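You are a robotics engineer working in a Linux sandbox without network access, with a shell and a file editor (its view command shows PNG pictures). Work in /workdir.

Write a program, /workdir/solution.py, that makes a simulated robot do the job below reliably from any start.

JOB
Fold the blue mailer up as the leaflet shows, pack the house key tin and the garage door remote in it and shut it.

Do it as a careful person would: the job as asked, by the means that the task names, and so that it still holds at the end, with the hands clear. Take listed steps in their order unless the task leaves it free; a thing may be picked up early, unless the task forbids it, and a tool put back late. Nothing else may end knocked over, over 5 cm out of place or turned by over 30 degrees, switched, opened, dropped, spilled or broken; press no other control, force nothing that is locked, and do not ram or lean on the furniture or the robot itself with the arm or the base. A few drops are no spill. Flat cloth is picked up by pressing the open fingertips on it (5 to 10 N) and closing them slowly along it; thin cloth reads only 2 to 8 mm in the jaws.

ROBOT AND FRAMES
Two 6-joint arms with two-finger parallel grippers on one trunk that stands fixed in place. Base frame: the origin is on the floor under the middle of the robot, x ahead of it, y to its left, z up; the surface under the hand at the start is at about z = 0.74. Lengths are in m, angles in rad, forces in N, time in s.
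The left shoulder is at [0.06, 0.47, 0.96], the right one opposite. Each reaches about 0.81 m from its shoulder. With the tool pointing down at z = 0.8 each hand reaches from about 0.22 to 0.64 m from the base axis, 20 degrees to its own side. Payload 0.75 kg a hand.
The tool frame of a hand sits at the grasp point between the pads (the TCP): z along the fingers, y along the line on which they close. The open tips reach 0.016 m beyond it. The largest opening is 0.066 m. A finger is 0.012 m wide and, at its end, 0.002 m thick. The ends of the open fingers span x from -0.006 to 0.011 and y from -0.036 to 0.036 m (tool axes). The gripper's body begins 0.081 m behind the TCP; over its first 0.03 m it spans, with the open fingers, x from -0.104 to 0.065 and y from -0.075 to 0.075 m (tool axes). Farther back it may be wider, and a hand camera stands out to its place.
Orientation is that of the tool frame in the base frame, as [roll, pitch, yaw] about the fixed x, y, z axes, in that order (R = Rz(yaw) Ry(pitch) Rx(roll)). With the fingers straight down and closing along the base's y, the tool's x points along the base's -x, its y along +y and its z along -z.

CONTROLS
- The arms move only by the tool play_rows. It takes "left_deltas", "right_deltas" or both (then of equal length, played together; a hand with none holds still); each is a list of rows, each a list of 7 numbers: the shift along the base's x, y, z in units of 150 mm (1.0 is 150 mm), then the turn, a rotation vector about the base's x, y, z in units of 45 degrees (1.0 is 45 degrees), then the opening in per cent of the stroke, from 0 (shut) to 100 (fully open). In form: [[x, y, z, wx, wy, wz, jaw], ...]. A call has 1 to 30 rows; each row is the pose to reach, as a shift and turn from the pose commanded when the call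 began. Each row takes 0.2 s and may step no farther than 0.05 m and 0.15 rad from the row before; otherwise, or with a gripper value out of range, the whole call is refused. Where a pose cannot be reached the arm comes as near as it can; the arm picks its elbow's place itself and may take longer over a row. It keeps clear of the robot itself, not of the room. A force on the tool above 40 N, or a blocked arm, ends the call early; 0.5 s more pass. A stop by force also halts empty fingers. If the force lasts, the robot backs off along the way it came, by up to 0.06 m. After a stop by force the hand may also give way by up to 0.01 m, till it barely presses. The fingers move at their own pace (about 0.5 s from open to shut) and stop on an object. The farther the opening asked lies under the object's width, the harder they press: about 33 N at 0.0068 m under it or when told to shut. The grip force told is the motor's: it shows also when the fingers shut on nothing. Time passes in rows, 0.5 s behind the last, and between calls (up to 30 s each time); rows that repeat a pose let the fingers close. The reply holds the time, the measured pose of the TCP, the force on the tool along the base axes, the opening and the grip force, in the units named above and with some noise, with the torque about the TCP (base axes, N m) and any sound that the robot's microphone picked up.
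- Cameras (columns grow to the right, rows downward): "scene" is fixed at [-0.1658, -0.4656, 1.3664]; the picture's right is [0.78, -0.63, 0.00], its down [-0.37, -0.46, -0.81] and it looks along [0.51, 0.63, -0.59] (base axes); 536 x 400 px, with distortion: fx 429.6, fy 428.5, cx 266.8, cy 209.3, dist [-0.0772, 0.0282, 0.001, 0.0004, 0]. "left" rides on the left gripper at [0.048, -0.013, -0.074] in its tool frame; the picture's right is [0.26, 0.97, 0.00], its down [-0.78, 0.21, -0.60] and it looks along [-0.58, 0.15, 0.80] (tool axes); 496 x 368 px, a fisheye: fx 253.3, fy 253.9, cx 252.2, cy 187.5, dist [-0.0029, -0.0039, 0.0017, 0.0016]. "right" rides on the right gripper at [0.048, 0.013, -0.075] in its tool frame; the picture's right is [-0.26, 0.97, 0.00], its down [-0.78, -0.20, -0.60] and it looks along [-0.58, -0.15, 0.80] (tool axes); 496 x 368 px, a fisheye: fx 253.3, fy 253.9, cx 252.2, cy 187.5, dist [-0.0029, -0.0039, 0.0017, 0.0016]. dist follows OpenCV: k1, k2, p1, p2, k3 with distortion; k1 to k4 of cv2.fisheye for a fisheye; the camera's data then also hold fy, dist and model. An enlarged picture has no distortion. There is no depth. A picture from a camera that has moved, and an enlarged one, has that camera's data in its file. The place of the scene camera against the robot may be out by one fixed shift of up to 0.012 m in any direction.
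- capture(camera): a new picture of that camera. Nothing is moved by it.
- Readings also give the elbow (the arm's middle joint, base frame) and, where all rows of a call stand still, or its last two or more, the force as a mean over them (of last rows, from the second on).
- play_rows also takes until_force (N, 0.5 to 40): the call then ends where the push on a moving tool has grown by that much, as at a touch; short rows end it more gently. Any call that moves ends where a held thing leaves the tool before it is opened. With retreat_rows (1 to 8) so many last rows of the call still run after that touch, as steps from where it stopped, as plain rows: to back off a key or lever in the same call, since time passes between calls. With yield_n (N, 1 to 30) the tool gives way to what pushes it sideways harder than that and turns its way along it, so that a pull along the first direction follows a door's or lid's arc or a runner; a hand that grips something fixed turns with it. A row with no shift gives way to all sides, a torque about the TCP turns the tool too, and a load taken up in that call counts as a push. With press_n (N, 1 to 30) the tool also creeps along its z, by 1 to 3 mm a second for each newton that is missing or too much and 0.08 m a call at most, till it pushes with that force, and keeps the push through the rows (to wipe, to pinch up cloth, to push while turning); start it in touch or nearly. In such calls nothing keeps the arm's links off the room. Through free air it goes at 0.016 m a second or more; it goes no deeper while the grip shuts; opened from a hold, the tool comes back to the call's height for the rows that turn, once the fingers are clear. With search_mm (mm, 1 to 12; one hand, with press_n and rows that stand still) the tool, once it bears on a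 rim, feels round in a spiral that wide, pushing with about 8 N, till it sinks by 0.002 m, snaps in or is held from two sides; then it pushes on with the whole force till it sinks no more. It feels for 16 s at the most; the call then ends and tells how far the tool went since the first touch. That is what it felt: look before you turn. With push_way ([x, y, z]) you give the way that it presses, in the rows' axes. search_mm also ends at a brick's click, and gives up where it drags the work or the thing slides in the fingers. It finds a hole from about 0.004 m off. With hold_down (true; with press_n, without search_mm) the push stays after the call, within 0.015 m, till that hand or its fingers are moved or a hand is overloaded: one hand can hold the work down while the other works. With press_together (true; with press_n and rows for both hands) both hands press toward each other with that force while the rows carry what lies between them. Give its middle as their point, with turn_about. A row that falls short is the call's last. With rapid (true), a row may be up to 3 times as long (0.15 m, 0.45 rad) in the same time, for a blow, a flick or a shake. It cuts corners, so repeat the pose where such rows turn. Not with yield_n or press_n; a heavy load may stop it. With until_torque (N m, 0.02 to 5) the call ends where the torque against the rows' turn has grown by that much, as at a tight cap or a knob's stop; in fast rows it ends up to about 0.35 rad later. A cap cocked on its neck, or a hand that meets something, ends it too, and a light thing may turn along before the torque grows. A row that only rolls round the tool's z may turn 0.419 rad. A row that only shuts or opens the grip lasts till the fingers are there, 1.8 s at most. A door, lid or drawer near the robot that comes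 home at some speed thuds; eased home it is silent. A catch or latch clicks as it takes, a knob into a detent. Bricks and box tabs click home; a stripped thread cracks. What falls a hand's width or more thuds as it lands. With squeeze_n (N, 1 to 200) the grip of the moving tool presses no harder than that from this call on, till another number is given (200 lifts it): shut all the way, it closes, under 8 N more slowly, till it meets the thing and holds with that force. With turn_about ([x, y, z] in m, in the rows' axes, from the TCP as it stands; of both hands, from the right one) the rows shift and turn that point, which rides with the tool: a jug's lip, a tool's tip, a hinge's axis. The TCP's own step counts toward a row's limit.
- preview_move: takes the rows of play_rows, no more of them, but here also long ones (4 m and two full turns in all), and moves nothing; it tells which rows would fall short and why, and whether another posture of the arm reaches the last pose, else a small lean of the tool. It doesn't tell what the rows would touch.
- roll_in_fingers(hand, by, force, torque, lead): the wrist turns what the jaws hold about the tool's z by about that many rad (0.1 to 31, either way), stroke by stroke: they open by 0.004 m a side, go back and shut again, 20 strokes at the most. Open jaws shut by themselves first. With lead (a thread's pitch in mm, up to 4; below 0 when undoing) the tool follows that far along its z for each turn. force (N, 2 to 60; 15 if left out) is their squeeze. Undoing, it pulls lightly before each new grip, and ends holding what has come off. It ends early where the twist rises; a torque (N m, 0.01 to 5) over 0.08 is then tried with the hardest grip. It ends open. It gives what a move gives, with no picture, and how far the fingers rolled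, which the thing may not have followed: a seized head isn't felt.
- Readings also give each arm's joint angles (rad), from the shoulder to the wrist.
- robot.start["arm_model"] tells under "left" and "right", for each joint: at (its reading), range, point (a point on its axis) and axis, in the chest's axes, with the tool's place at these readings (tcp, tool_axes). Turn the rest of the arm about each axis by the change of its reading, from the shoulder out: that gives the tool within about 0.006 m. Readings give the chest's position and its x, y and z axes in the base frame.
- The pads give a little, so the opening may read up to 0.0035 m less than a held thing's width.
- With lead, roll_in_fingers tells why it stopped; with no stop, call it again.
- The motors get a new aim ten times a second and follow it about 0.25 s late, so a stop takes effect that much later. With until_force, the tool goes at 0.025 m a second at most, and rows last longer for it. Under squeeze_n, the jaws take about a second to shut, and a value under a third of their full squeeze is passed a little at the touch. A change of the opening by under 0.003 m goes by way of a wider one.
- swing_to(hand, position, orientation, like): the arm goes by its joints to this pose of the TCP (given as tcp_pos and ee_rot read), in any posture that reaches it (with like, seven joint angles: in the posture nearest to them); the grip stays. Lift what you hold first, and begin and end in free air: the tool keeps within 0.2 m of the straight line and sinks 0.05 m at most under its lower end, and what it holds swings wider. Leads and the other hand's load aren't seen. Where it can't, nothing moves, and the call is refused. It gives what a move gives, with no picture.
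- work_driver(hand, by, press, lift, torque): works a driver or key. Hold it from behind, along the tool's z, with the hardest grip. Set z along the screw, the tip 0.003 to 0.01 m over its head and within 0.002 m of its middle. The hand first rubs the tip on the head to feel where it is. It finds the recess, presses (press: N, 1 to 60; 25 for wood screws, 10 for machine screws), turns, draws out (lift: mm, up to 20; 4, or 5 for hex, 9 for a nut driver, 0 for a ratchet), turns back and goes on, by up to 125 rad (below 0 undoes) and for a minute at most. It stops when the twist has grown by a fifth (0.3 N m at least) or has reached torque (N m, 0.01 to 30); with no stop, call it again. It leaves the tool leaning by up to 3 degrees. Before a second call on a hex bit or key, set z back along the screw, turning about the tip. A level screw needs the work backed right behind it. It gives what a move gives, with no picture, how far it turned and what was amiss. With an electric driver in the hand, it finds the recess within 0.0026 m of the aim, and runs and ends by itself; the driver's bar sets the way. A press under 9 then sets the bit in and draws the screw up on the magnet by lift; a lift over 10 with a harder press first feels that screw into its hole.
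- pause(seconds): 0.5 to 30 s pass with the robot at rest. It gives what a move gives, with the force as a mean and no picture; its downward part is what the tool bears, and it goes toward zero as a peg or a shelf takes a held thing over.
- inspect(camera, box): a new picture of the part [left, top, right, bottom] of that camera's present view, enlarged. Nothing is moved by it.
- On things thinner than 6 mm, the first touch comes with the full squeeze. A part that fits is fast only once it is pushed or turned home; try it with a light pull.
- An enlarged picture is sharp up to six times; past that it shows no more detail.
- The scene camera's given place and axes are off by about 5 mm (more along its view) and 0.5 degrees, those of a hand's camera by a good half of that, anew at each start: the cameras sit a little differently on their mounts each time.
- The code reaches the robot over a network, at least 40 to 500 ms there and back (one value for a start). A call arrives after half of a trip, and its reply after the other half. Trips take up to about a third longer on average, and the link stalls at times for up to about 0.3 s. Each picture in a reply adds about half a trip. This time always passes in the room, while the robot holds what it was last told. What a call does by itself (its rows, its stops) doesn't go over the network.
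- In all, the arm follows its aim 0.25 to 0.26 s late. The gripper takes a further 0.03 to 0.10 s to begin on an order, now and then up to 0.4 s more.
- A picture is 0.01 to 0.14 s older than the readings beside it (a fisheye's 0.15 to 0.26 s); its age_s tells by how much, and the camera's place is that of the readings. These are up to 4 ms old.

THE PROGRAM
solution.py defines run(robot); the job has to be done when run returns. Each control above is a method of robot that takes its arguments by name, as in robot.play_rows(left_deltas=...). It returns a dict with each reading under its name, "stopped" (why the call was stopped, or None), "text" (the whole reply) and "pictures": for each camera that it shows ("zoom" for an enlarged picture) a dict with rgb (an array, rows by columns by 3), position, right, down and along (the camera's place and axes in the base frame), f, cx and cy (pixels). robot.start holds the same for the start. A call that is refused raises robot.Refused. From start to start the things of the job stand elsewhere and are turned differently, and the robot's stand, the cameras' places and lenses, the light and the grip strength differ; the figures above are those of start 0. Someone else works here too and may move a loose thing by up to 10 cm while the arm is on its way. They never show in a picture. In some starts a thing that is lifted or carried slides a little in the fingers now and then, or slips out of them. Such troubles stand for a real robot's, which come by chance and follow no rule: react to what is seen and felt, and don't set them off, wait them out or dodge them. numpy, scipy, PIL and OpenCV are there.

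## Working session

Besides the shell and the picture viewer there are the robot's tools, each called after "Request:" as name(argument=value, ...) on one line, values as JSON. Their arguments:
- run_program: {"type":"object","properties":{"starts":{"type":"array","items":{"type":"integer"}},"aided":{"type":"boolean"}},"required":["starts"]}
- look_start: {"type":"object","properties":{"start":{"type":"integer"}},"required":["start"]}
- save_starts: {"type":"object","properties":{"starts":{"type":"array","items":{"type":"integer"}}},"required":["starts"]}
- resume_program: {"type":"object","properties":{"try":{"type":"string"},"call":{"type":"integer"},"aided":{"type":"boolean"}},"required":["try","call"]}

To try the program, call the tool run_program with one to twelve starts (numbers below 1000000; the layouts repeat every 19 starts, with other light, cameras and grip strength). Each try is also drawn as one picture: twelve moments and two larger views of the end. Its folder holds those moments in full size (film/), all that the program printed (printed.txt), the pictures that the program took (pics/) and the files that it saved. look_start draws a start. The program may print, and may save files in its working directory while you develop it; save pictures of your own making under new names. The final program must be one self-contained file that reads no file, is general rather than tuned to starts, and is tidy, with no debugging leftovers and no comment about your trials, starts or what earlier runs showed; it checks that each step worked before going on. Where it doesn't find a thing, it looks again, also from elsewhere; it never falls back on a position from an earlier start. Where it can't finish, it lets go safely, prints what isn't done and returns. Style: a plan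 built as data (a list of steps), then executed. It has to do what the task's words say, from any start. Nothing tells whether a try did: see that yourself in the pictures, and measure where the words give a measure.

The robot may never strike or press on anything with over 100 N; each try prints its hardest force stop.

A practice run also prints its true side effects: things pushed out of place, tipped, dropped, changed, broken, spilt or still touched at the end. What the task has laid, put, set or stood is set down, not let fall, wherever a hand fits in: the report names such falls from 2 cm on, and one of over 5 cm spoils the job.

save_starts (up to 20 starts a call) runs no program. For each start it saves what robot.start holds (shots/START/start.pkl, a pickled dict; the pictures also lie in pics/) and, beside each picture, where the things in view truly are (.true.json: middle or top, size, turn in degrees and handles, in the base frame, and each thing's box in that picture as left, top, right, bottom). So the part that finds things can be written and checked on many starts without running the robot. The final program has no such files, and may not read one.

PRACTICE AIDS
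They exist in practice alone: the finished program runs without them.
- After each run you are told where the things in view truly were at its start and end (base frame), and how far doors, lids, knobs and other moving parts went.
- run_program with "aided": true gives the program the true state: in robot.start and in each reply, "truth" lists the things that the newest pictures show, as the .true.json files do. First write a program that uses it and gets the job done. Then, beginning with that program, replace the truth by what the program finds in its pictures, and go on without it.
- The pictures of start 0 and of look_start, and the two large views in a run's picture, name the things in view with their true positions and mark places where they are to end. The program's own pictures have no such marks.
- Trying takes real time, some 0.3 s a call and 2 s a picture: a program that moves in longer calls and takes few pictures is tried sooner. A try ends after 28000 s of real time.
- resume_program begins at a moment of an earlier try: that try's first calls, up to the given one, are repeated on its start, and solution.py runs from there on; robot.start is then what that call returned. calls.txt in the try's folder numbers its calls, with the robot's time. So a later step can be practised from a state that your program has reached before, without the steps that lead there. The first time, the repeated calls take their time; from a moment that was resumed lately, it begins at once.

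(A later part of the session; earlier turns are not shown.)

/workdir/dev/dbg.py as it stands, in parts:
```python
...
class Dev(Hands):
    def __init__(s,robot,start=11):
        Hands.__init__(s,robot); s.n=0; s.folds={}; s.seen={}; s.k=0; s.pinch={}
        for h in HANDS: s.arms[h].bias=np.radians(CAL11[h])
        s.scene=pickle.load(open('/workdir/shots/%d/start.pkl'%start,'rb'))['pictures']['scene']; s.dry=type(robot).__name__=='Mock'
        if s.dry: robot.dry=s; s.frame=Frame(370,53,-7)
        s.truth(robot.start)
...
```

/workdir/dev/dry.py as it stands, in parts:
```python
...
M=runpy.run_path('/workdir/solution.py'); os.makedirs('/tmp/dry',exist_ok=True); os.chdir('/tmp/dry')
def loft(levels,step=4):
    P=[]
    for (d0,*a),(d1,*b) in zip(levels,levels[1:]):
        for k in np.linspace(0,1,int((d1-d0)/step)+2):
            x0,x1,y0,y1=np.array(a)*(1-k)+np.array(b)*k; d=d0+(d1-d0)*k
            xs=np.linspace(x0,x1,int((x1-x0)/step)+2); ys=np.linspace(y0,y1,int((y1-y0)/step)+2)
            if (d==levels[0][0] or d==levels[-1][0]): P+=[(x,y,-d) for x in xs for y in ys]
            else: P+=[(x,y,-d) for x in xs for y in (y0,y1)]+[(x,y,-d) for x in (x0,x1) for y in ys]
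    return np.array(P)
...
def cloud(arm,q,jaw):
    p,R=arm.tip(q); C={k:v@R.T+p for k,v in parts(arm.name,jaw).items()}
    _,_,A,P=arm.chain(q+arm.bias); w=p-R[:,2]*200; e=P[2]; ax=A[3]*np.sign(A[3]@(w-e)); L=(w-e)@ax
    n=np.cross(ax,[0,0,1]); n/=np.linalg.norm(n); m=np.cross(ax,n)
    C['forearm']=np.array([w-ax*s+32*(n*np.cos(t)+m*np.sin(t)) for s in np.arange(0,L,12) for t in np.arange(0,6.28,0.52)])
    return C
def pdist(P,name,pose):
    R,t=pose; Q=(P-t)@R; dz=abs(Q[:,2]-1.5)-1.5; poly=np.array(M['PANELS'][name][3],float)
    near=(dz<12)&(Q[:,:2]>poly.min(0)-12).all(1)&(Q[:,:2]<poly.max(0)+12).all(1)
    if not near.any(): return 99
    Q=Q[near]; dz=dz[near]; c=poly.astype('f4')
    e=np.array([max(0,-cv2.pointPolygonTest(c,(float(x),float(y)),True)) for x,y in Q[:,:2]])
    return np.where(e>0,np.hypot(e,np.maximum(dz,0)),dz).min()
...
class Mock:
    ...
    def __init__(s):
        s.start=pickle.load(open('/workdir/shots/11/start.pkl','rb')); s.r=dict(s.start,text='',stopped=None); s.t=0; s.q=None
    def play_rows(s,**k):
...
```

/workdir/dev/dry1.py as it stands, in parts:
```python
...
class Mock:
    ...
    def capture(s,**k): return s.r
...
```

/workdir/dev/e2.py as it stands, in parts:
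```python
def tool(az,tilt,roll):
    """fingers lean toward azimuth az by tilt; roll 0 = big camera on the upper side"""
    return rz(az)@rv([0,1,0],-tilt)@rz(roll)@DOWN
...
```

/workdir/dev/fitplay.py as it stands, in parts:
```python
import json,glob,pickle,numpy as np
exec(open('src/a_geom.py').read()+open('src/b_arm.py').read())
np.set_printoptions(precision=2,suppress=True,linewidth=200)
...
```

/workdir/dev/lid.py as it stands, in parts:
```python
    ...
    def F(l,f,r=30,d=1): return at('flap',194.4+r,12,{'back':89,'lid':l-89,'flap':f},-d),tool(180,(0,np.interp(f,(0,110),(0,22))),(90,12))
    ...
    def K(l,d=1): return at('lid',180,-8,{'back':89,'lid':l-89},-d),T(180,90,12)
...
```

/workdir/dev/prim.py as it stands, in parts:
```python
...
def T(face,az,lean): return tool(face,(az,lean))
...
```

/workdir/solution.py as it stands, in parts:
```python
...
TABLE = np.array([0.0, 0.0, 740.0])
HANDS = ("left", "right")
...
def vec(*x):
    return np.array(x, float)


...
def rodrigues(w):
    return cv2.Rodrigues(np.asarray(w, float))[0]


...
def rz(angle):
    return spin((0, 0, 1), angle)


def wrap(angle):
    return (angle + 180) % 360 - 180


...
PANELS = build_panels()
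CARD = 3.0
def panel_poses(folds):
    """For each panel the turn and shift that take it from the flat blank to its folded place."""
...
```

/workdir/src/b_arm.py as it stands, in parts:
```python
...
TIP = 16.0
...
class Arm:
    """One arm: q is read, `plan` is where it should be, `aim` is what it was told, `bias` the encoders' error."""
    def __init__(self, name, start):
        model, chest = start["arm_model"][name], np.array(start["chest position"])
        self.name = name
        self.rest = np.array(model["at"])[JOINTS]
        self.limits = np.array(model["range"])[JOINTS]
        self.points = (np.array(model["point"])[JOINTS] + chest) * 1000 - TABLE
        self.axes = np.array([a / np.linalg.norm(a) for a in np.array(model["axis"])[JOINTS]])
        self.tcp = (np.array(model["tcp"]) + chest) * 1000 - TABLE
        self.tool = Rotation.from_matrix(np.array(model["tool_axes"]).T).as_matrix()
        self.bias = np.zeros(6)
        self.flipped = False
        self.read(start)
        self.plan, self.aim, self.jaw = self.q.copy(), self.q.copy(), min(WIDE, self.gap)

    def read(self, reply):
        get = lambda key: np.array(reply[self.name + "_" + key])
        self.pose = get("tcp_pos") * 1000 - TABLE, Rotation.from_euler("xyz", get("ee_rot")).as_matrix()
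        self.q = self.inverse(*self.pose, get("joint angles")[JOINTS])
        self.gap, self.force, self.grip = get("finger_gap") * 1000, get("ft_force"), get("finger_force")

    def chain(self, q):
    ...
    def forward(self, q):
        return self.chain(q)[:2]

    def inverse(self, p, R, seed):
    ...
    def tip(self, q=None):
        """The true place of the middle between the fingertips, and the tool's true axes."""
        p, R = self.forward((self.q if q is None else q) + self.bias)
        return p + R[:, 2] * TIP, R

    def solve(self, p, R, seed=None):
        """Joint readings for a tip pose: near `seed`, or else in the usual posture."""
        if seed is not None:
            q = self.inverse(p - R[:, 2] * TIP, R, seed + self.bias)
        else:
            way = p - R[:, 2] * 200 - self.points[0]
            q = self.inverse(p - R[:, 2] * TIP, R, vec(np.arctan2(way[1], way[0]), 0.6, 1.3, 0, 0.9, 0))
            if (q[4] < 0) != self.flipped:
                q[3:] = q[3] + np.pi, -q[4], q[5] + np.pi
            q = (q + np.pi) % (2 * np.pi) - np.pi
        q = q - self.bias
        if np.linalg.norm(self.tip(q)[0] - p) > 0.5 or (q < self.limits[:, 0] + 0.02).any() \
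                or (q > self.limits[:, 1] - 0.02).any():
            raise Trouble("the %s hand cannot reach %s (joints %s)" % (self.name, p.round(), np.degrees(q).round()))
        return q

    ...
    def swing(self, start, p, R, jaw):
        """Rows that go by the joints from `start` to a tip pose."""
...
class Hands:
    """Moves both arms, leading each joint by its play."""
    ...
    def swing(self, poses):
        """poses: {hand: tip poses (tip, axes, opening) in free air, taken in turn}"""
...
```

View /workdir/pics/m0.png

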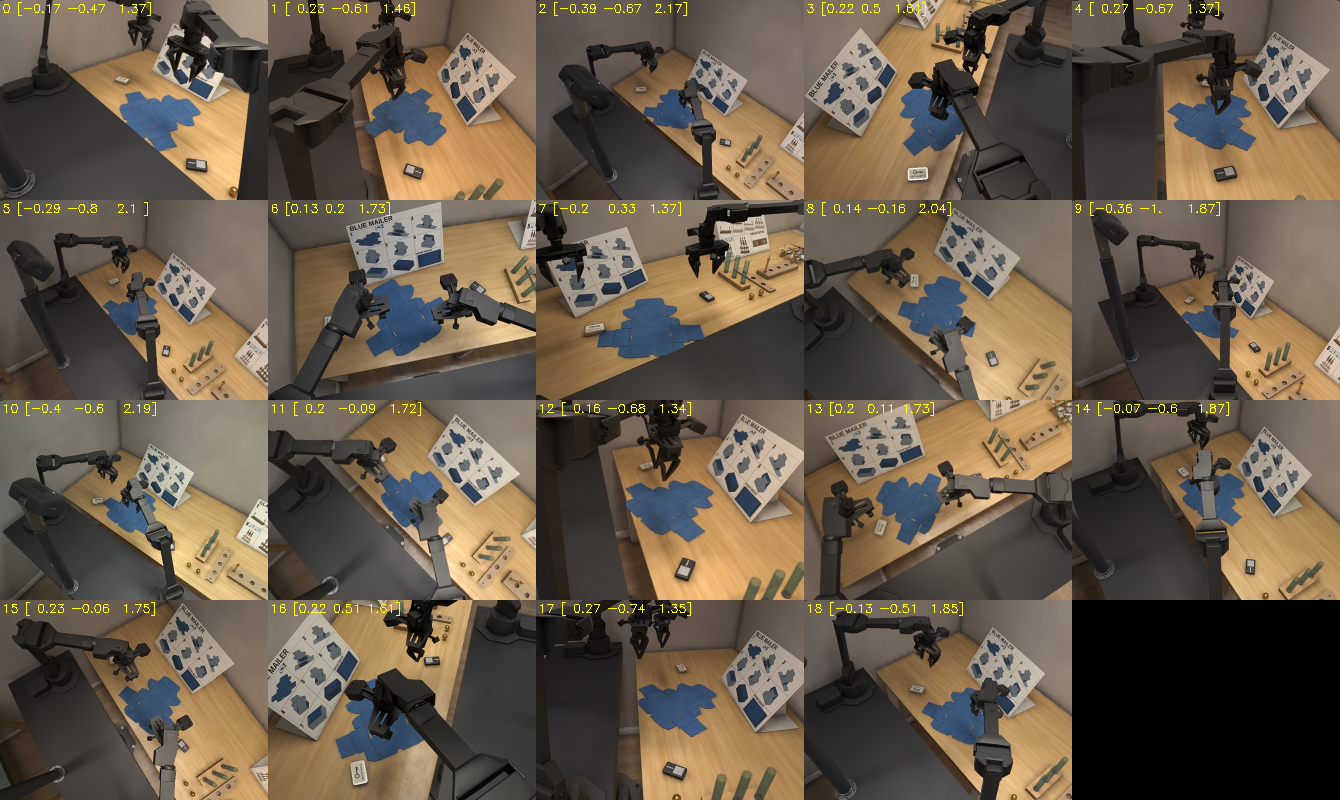

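```bash
cd /workdir
python3 - <<'E'
import re
s=open('src/b_arm.py').read()
s=s.replace("        self.bias = np.zeros(6)\n","        self.bias, self.mount = np.zeros(6), np.zeros(6)\n")
open('src/b_arm.py','w').write(s)
E
cat > src/c_look.py <<'E'


# ---------------------------------------------------------------- pictures

class View:
    """A picture of a hand's camera with the joint readings at which it was taken."""

    def __init__(self, arm, picture):
        self.arm, self.q, self.gap, self.lens = arm, arm.q.copy(), arm.gap, picture
        p, R = arm.pose
        axes = Rotation.from_matrix(np.array([picture[k] for k in ("right", "down", "along")]).T).as_matrix()
        self.seat = R.T @ (np.array(picture["position"]) * 1000 - TABLE - p), R.T @ axes
        self.rgb = cv2.GaussianBlur(picture["rgb"].astype("f4"), (0, 0), 0.7)
        red, blue = self.rgb[..., 0], self.rgb[..., 2]
        self.tint = blue - red - 0.1 * (blue + red)
        self.blue = self.tint > 6
        self.wood = red - blue > 12 + 0.12 * (red + blue)
        self.clear = self.wood | (self.rgb.min(2) > 105) & (self.tint < 0)

    def camera(self):
        p, R = self.arm.forward(self.q + self.arm.bias)
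        return p + R @ (self.seat[0] + self.arm.mount[:3]), R @ rodrigues(self.arm.mount[3:]) @ self.seat[1]

    def project(self, points):
        p, R = self.camera()
        d, lens = (points - p) @ R, self.lens
        r = np.maximum(np.hypot(d[..., 0], d[..., 1]), 1e-6)
        angle = np.minimum(np.arctan2(r, d[..., 2]), 1.7)
        scale = angle * np.polyval([*lens["dist"][::-1], 1], np.minimum(angle, 1.3) ** 2) / r
        return d[..., :2] * scale[..., None] * (lens["f"], lens["fy"]) + (lens["cx"], lens["cy"])

    def sample(self, image, pixels, outside=0):
        return map_coordinates(image.astype("f4"), [pixels[..., 1], pixels[..., 0]], order=1, cval=outside)

    def plan_view(self, image, xs, ys, z):
        """The image as seen from straight above, for things at height z; rows go with x."""
        grid = np.stack([*np.meshgrid(xs, ys, indexing="ij"), np.full((len(xs), len(ys)), float(z))], -1)
        pixels = self.project(grid).astype("f4")
        return cv2.remap(image.astype("f4"), pixels[..., 0], pixels[..., 1], cv2.INTER_LINEAR)


def rim_samples(step=5.0):
    """Points round each panel on the flat blank: panel, place, outward direction, and whether it is mid-edge."""
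    rows = []
    for index, (_, _, _, outline) in enumerate(PANELS.values()):
        corners = np.array(outline, float)
        turn = np.sign(cv2.contourArea(corners.astype("f4"), True))
        for a, b in zip(corners, np.roll(corners, -1, 0)):
            length = np.linalg.norm(b - a)
            n, out = int(np.ceil(length / step)), turn * vec(b[1] - a[1], a[0] - b[0]) / length
            rows += [(index, *(a + (b - a) * k / n), 0, *out, 0, k > 0) for k in range(n)]
    rows = np.array(rows)
    return rows[:, 0].astype(int), rows[:, 1:4], rows[:, 4:7], rows[:, 7] > 0


RIM_PANEL, RIM, RIM_OUT, RIM_MID = rim_samples()
RIM_STARTS = np.flatnonzero(np.diff(RIM_PANEL)) + 1


def rim_points(state):
    """The rim points of both faces in the world, with outward directions. state: x, y, yaw, tilts and folds."""
    poses = panel_poses(state)
    base = rz(state["yaw"]) @ rodrigues(np.radians([state.get("roll", 0), state.get("pitch", 0), 0]))
    R = np.array([base @ poses[name][0] for name in PANELS])[RIM_PANEL]
    t = np.array([base @ poses[name][1] for name in PANELS])[RIM_PANEL] + (state["x"], state["y"], state.get("z", 0))
    under = np.einsum("nij,nj->ni", R, RIM) + t
    return np.array([under, under + R[:, :, 2] * CARD]), np.einsum("nij,nj->ni", R, RIM_OUT)


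def silhouette(view, pixels, scale):
    mask = np.zeros([int(n * scale) for n in view.blue.shape], "u1")
    for face in pixels:
        for outline in np.split(((face + 0.5) * scale * 16 - 8).round().astype("i4"), RIM_STARTS):
            cv2.fillPoly(mask, [outline], 1, shift=4)
    return mask


def find_edges(view, state, reach):
    """For rim points that should stand against the background: which, the edge found near them and its normal."""
    points, out = rim_points(state)
    pixels = view.project(points)
    along = view.project(points + np.cross(out, points[1] - points[0]) / CARD) - pixels
    normal = along[..., ::-1] * (1, -1) / np.maximum(np.linalg.norm(along, axis=-1, keepdims=True), 1e-6)
    mask = silhouette(view, pixels, 2)
    covered = lambda by: view.sample(mask, (pixels + normal * by) * 2 + 0.5, 1) > 0.3
    flip = covered(1.2) | covered(3)
    free = (~flip | ~(covered(-1.2) | covered(-3))) & RIM_MID
    normal[flip] *= -1
    apart = ((pixels - pixels[::-1]) * normal).sum(-1)
    which = np.nonzero(free & (apart >= 0))
    pixels, normal = pixels[which], normal[which]
    steps = np.arange(-reach - 3, reach + 3.1, 0.5)
    line = pixels[:, None] + steps[:, None] * normal[:, None]
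    tint = view.sample(view.tint, line)
    inside, outside = view.sample(view.blue, line)[:, :-12], view.sample(view.clear, line)[:, 12:]
    drop = tint[:, 4:-8] - tint[:, 8:-4]
    score = np.where((inside > 0.9) & (outside > 0.9), drop * np.exp(-(steps[6:-6] / reach) ** 2), 0)
    best = np.arange(len(score)), score.argmax(1)
    above_middle = (tint[:, 6:-6] - (tint[:, :-12] + tint[:, 12:]) / 2)[best]
    offset = steps[6:-6][best[1]] + np.clip(above_middle / np.maximum(drop[best] / 2, 1), -1, 1)
    found = score[best] > 0
    return tuple(w[found] for w in which), (pixels + offset[:, None] * normal)[found], normal[found]


def edge_errors(views, state, edges):
    points = rim_points(state)[0]
    return [((view.project(points[which]) - target) * normal).sum(1)
            for view, (which, target, normal) in zip(views, edges)]


def fit_edges(views, values, spread, apply, reaches):
    """Moves `values` (known to within `spread`) till the outline of apply(values) lies on the edges in the views."""
    x = np.zeros(len(values))
    for reach in reaches:
        edges = [find_edges(view, apply(values + x * spread), reach) for view in views]
        errors = lambda x: np.concatenate(edge_errors(views, apply(values + x * spread), edges))
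        r, noise = errors(x), max(0.7, reach / 5)
        J = np.array([errors(x + step) - r for step in np.eye(len(x)) * 0.01]).T * 100
        change = np.zeros(len(x))
        for _ in range(4):
            weight = 0.15 / (noise ** 2 + (r + J @ change) ** 2)
            firmness = J.T @ (J * weight[:, None]) + np.eye(len(x))
            change = -np.linalg.solve(firmness, J.T @ (weight * r) + x)
        x += change
    state = apply(values + x * spread)
    return state, edge_errors(views, state, edges), np.sqrt(np.diag(np.linalg.inv(firmness))) * spread


def find_blank(views):
    """The rough place of the flat blank, by trying its shape at every turn on a plan view."""
    xs, ys, half = np.arange(0, 800, 5), np.arange(-450, 650, 5), 52
    votes = sum(view.plan_view(view.blue * 1.0 - view.clear, xs, ys, CARD) for view in views)
    best = (-np.inf,)
    for yaw in range(-180, 180, 4):
        shape = np.zeros((2 * half + 1, 2 * half + 1), "f4")
        for outline in np.split(rim_points(dict(x=0, y=0, yaw=yaw))[0][0], RIM_STARTS):
            cv2.fillPoly(shape, [(outline[:, 1::-1] / 5 + half).round().astype("i4")], 1)
        match = cv2.matchTemplate(cv2.copyMakeBorder(votes, *[half] * 4, cv2.BORDER_CONSTANT), shape, cv2.TM_CCORR)
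        i, j = np.unravel_index(match.argmax(), match.shape)
        best = max(best, (match[i, j] / shape.sum(), xs[i], ys[j], yaw))
    return dict(x=best[1], y=best[2], yaw=best[3]), best[0]


def calibrate(arms, views, place):
    """Fits the encoders' errors, the cameras' seats and the place of the flat blank to the views."""
    def apply(values):
        for k, arm in enumerate(arms):
            arm.bias, arm.mount = values[3 + 12 * k:9 + 12 * k], values[9 + 12 * k:15 + 12 * k]
        return dict(zip(("x", "y", "yaw"), values))

    values = np.r_[place["x"], place["y"], place["yaw"], np.zeros(12 * len(arms))]
    spread = np.r_[25, 25, 8, np.tile(np.r_[np.radians([1.5, 1.5, 1.5, 2.5, 2.5, 2.5]), [3] * 3, [0.006] * 3], len(arms))]
    return fit_edges(views, values, spread, apply, (45, 40, 30, 22, 15, 10, 6, 4, 3, 3))
E
cat > dev/sel.py <<'E'
import sys,pickle,json,glob,numpy as np
exec(open('src/a_geom.py').read()+open('src/b_arm.py').read()+open('src/c_look.py').read())
sys.argv=['x']; import importlib.util
src=open('dev/dry.py').read(); M=globals(); exec(src[src.index('def loft'):src.index('def pdist')])
st=pickle.load(open('shots/11/start.pkl','rb')); rng=np.random.default_rng(0)
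places=[(341,83,-20),(414,57,-62),(388,-1,45),(311,112,14),(412,165,16),(392,38,18)]
spread=np.r_[np.radians([1.5,1.5,1.5,2.5,2.5,2.5]),[3]*3,[.006]*3]
for h,s in (('left',1),('right',-1)):
    a=Arm(h,st); v=View(a,st['pictures'][h]); occl=cv2.dilate((v.rgb.max(2)<30).astype('u1'),np.ones((9,9)))>0
    W=[np.array(json.loads(l)[h][2]) for r in (56,61,62) for l in open(glob.glob('runs/%03d*/log.txt'%r)[0])]
    W=[q for q in W if a.tip(q)[0][2]<150 and abs(a.tip(q)[0][1])<150][::3]
    def Jtip(q):
        p,R,A,P=a.chain(q); return np.c_[np.cross(A,p+R[:,2]*16-P).T,np.zeros((3,6))]*spread
    G=np.mean([Jtip(q).T@Jtip(q) for q in W],0)
    C=[]
    while len(C)<700:
        c=(int(rng.integers(28,48))*10,s*int(rng.integers(-6,30))*10+40,int(rng.integers(8,22))*10,int(rng.integers(-12,12))*15,int(rng.integers(-12,12))*15,int(rng.integers(0,7))*10)
        try: q=a.solve(vec(*c[:3]),tool(c[3],(c[4],c[5])))
        except Trouble: continue
        d=np.degrees(q)
        if abs(d[4])<20 or d[4]>110 or abs(d[[3,5]]).max()>125 or d[1]>62 or d[2]<18: continue
        P=np.concatenate(list(cloud(a,q,66).values()))
        if P[:,2].min()<70 or P[P[:,2]<180,0].min()<230 or P[:,0].max()>590 or P[P[:,2]<220,1].min()<-310 or (s*P[:,1]).min()<-130: continue
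        v.q=q; I=[]
        for x,y,yaw in places:
            stt=dict(x=x,y=y,yaw=yaw); pts,out=rim_points(stt); px=v.project(pts[1]); m=silhouette(v,v.project(pts),1)
            n=v.project(pts[1]+out)-px; n/=np.linalg.norm(n,axis=1)[:,None]+1e-9
            ok=(v.sample(m,px+n*3,1)<.1)&(v.sample(occl,px,1)<.1)&RIM_MID&(np.linalg.norm(px-[252,187],axis=1)<270)
            p,R=v.camera(); old=v.camera; J=[]
            for e in np.eye(6):
                v.camera=lambda:(p+e[:3]*.1,rodrigues(e[3:]*.1/200)@R); J.append(((v.project(pts[1][ok])-px[ok])*n[ok]).sum(1)*10)
            del v.camera; J=np.array(J).T; F=J.T@J*.1/.25+1e-6*np.eye(6); F=np.linalg.inv(np.linalg.inv(F)+np.eye(6)*.5**2)
            _,Rt,A,Pj=a.chain(q); K=np.c_[np.r_[np.cross(A,p-Pj).T,A.T*200],np.r_[Rt,np.zeros((3,3))],np.r_[np.zeros((3,3)),Rt*200]]*spread
            I.append((K.T@F@K,ok.sum()))
        if min(i[1] for i in I)<45: continue
        C.append((c,d,np.array([i[0] for i in I]),min(i[1] for i in I)))
    cost=lambda T:np.sqrt(np.mean([np.trace(G@np.linalg.inv(t+np.eye(12))) for t in T]))
    S=[]
    for k in range(7):
        S.append(min(C,key=lambda c:cost(sum(x[2] for x in S)+c[2])))
        for rep in range(2):
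            for i in range(len(S)): S[i]=min(C,key=lambda c:cost(sum(x[2] for j,x in enumerate(S) if j!=i)+c[2]))
        print(h,k+1,'%.2f'%cost(sum(x[2] for x in S)),end='; ')
    print()
    for c in sorted(S,key=lambda c:c[1][5]): print(c[0],c[1].round(),c[3])
E
time python3 dev/sel.py
```

```text
Traceback (most recent call last):
  File "/workdir/dev/sel.py", line 23, in <module>
    if P[:,2].min()<70 or P[P[:,2]<180,0].min()<230 or P[:,0].max()>590 or P[P[:,2]<220,1].min()<-310 or (s*P[:,1]).min()<-130: continue
                          ~~~~~~~~~~~~~~~~~~~^^
ValueError: zero-size array to reduction operation minimum which has no identity

real	0m1.926s
user	0m1.568s
sys	0m0.242s
```

```bash
cd /workdir && sed -i 's/,0\].min()<230/,0].min(initial=999)<230/; s/,1\].min()<-310/,1].min(initial=0)<-310/' dev/sel.py && time python3 dev/sel.py
```

```text
left 1 5.70; left 2 2.00; left 3 1.06; left 4 0.89; left 5 0.77; left 6 0.67; left 7 0.62; 
(420, 30, 80, 75, -105, 40) [ 38.  42.  80.  49.  52. -96.] 64
(450, 110, 130, 15, 15, 60) [ 63.  36.  93. -72.  63. -59.] 61
(280, 280, 130, -165, -90, 60) [  1.   7. 148.  77.  63. -47.] 199
(370, 30, 140, -165, -120, 60) [35. 40. 83. 66. 71. 17.] 67
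(440, 120, 80, -150, 30, 50) [ 61.  44.  82. -55.  69. 120.] 85
(440, 320, 170, 15, -60, 60) [ -2.   7. 133.  90.  50. 122.] 174
(460, 20, 100, -75, -120, 50) [ 32.  58.  50.  52.  77. 123.] 92
right 1 5.32; right 2 1.94; right 3 1.04; right 4 0.84; right 5 0.72; right 6 0.66; right 7 0.61; 
(470, -80, 120, 30, -15, 60) [  62.   43.   82.  -70.   64. -108.] 57
(290, 100, 80, -60, 120, 40) [ 56.  50.  65.  45.  55. -87.] 47
(410, -70, 90, -45, -30, 50) [ 67.  48.  71. -52.  76. -48.] 62
(390, 50, 130, -165, 120, 60) [40. 54. 59. 65. 71.  0.] 136
(330, 0, 120, 135, 135, 50) [42. 45. 71. 52. 76. 68.] 121
(400, -70, 150, 30, 75, 60) [ 37.  21. 117. 107.  34.  93.] 165
(340, -50, 100, 150, -30, 30) [ 69.  40.  75. -31.  73. 110.] 68
real	2m19.536s
user	2m19.270s
sys	0m0.196s
```

```bash
cd /workdir && python3 - <<'E'
s=open('src/b_arm.py').read()
s=s.replace("vec(np.arctan2(way[1], way[0]), 0.6, 1.3, 0, 0.9, 0))","vec(waist, 0.6, 1.3, 0, 0.9, 0))").replace("            q = self.inverse(p - R[:, 2] * TIP, R, vec(waist","            waist = np.arctan2(way[1], way[0]) * self.axes[0, 2]\n            q = self.inverse(p - R[:, 2] * TIP, R, vec(waist")
open('src/b_arm.py','w').write(s)
s=open('dev/sel.py').read()
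a=s.index("for h,s in (('left'"); head=s[:a]
body='''
A_={h:Arm(h,st) for h in HANDS}; V={h:View(A_[h],st['pictures'][h]) for h in HANDS}; OC={h:cv2.dilate((V[h].rgb.max(2)<30).astype('u1'),np.ones((9,9)))>0 for h in HANDS}; G={}
places=places[1:5]
for h,a in A_.items():
    W=[np.array(json.loads(l)[h][2]) for r in (56,61,62) for l in open(glob.glob('runs/%03d*/log.txt'%r)[0])]
    W=[q for q in W if a.tip(q)[0][2]<150 and abs(a.tip(q)[0][1])<150][::3]
    def Jtip(q):
        p,R,A,P=a.chain(q); return np.c_[np.cross(A,p+R[:,2]*16-P).T,np.zeros((3,6))]*spread
    G[h]=np.mean([Jtip(q).T@Jtip(q) for q in W],0)
def one(h,s,c):
    a=A_[h]; v=V[h]
    try: q=a.solve(vec(c[0],40+s*c[1],c[2]),tool(s*c[3],(s*c[4],c[5])))
    except Trouble: return
    d=np.degrees(q)
    if abs(d[4])<20 or d[4]>110 or abs(d[[3,5]]).max()>120 or d[1]>62 or d[2]<18: return
    P=np.concatenate(list(cloud(a,q,66).values()))
    if P[:,2].min()<80 or P[P[:,2]<180,0].min(initial=999)<230 or P[:,0].max()>590 or P[P[:,2]<220,1].min(initial=0)<-310 or (s*P[:,1]).min()<-130: return
    v.q=q; I=[]
    for x,y,yaw in places:
        pts,out=rim_points(dict(x=x,y=y,yaw=yaw)); px=v.project(pts[1]); m=silhouette(v,v.project(pts),1)
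        n=v.project(pts[1]+out)-px; n/=np.linalg.norm(n,axis=1)[:,None]+1e-9
        ok=(v.sample(m,px+n*3,1)<.1)&(v.sample(OC[h],px,1)<.1)&RIM_MID&(np.linalg.norm(px-[252,187],axis=1)<270)
        if ok.sum()<70: return
        p,R=v.camera(); J=[]
        for e in np.eye(6):
            v.camera=lambda:(p+e[:3]*.1,rodrigues(e[3:]*.1/200)@R); J.append(((v.project(pts[1][ok])-px[ok])*n[ok]).sum(1)*10)
        del v.camera; J=np.array(J).T; F=J.T@J*.1/.25+1e-6*np.eye(6); F=np.linalg.inv(np.linalg.inv(F)+np.eye(6)*.5**2)
        _,Rt,A,Pj=a.chain(q); K=np.c_[np.r_[np.cross(A,p-Pj).T,A.T*200],np.r_[Rt,np.zeros((3,3))],np.r_[np.zeros((3,3)),Rt*200]]*spread
        I.append(K.T@F@K)
    return np.array(I),d
C=[]
while len(C)<400:
    c=(int(rng.integers(28,48))*10,int(rng.integers(-2,28))*10,int(rng.integers(9,20))*10,int(rng.integers(-12,12))*15,int(rng.integers(-12,12))*15,int(rng.integers(1,7))*10)
    l=one('left',1,c); r=l and one('right',-1,c)
    if r: C.append((c,(l[1],r[1]),np.array([l[0],r[0]])))
cost=lambda T:np.sqrt(np.mean([np.trace(G[h]@np.linalg.inv(t+np.eye(12))) for h,TT in zip(HANDS,T) for t in TT]))
S=[]
for k in range(7):
    S.append(min(C,key=lambda c:cost(sum(x[2] for x in S)+c[2])))
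    for rep in range(2):
        for i in range(len(S)): S[i]=min(C,key=lambda c:cost(sum(x[2] for j,x in enumerate(S) if j!=i)+c[2]))
    print(k+1,'%.2f'%cost(sum(x[2] for x in S)),end='; ')
import itertools
print(); home=np.array([25,15,85,0,80,20])
L=lambda S:sum(np.abs(a-b)[3:].max()+np.abs(a-b)[3:].sum()*.3 for a,b in zip([home]+[c[1][0] for c in S],[c[1][0] for c in S]+[home]))
for c in min(itertools.permutations(S),key=L): print(c[0],c[1][0].round(),c[1][1].round())
'''
open('dev/sel.py','w').write(head+body)
E
time python3 dev/sel.py
```

```text
1 5.62; 2 2.06; 3 1.13; 4 0.96; 5 0.82; 6 0.73; 7 0.68; 
(450, 90, 130, 15, 15, 60) [ 62.  34.  98. -74.  61. -56.] [ 66.  45.  75. -67.  68. -67.]
(460, 80, 100, 60, -45, 30) [ 40.  25. 101.   6.  24. -85.] [ 48.  34.  85.  -3.  31. -71.]
(400, 180, 120, 75, -150, 40) [ 21.  37.  80.  30.  90. -91.] [ 30.  44.  68.  34.  91. -82.]
(370, 20, 140, -165, -120, 60) [32. 37. 88. 66. 72. 14.] [39. 45. 73. 66. 69. 24.]
(330, 50, 150, -60, -90, 60) [ 36.  17. 124.  96.  45.  76.] [ 45.  23. 112.  98.  38.  83.]
(400, 130, 120, -135, -135, 50) [22. 39. 82. 45. 86. 52.] [30. 46. 70. 48. 85. 61.]
(310, 20, 140, -180, 30, 30) [ 71.  33.  80. -30.  76.  81.] [ 74.  50.  47. -29.  90.  76.]
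real	1m7.244s
user	1m7.029s
sys	0m0.176s
```

```bash
cd /workdir && cat > dev/s1.py <<'E'

import pickle,time
np.set_printoptions(precision=1,suppress=True,linewidth=200)
SIDE={'left':1,'right':-1}
VIEWS=[(450,90,130,15,15,60),(460,80,100,60,-45,30),(400,180,120,75,-150,40),(370,20,140,-165,-120,60),(330,50,150,-60,-90,60),(400,130,120,-135,-135,50),(310,20,140,180,30,30)]
class G(Hands):
    n=0; folds={}
    def take(s,r): s.n+=1; return Hands.take(s,r)
def run(robot):
    g=G(robot); dry=type(robot).__name__=='Mock'; robot.dry=g if dry else None; rec=[]; t0=time.time()
    def snap(h):
        if dry: return
        r=g.take(robot.capture(camera=h)); rec.append((h,r)); return View(g.arms[h],r['pictures'][h])
    views=[View(g.arms[h],robot.start['pictures'][h]) for h in HANDS]
    home=lambda s:(vec(390,310*s,210),tool(180,(0,10)),66)
    g.swing({h:[home(s)] for h,s in SIDE.items()})
    for h,s in SIDE.items():
        snap(h)
        for x,y,z,face,az,lean in VIEWS:
            g.swing({h:[(vec(x,40+s*y,z),tool(face*s,(az*s,lean)),66)]}); views.append(snap(h))
        g.swing({h:[home(s)]})
    if dry: return
    pickle.dump((robot.start,rec),open('views.pkl','wb'))
    place,score=find_blank(views); st,err,sd=calibrate(list(g.arms.values()),views,place)
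    t=[t for h,r in rec for t in r.get('truth',[]) if t['name']=='blue mailer'][-1]
    print('t',g.reply['t'],'real',round(t0)%10000,round(time.time()-t0),np.array(list(st.values()))-[t['centre'][0]*1000,t['centre'][1]*1000,wrap(t['yaw']+90)],[(len(e),round(float(np.median(abs(e))),1)) for e in err])
E
cat src/a_geom.py src/b_arm.py src/c_look.py dev/s1.py > solution.py && python3 dev/dry.py
```

```text
Traceback (most recent call last):
  File "/workdir/dev/dry.py", line 86, in <module>
    m=Mock(); M['run'](m); print('time %.0f s, %d calls'%(m.t,m.dry.n))
              ~~~~~~~~^^^
  File "/workdir/solution.py", line 515, in run
    g.swing({h:[(vec(x,40+s*y,z),tool(face*s,(az*s,lean)),66)]}); views.append(snap(h))
    ~~~~~~~^^^^^^^^^^^^^^^^^^^^^^^^^^^^^^^^^^^^^^^^^^^^^^^^^^^^^
  File "/workdir/solution.py", line 313, in swing
    self.play(paths, free=True)
    ~~~~~~~~~^^^^^^^^^^^^^^^^^^
  File "/workdir/solution.py", line 285, in play
    reply = self.take(self.robot.play_rows(**deltas, **options))
                      ~~~~~~~~~~~~~~~~~~~~^^^^^^^^^^^^^^^^^^^^^
  File "/workdir/dev/dry.py", line 68, in play_rows
    for key,v in clearances(g,s.q,s.j,hs).items():
                 ~~~~~~~~~~^^^^^^^^^^^^^^
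  File "/workdir/dev/dry.py", line 48, in clearances
    out[h[0]+'.'+k+'/'+M['short'](n)]=pdist(L,n,poses[n])+((4.6 if J[h]>4 or not getattr(g,'pinch',{}).get(h) else 9) if k=='finger' else 0)
                       ~^^^^^^^^^
KeyError: 'short'
```

```bash
cd /workdir && sed -i "s/M\['short'\](n)/n/" dev/dry.py && python3 dev/dry.py
```

```text
time 66 s, 19 calls
```

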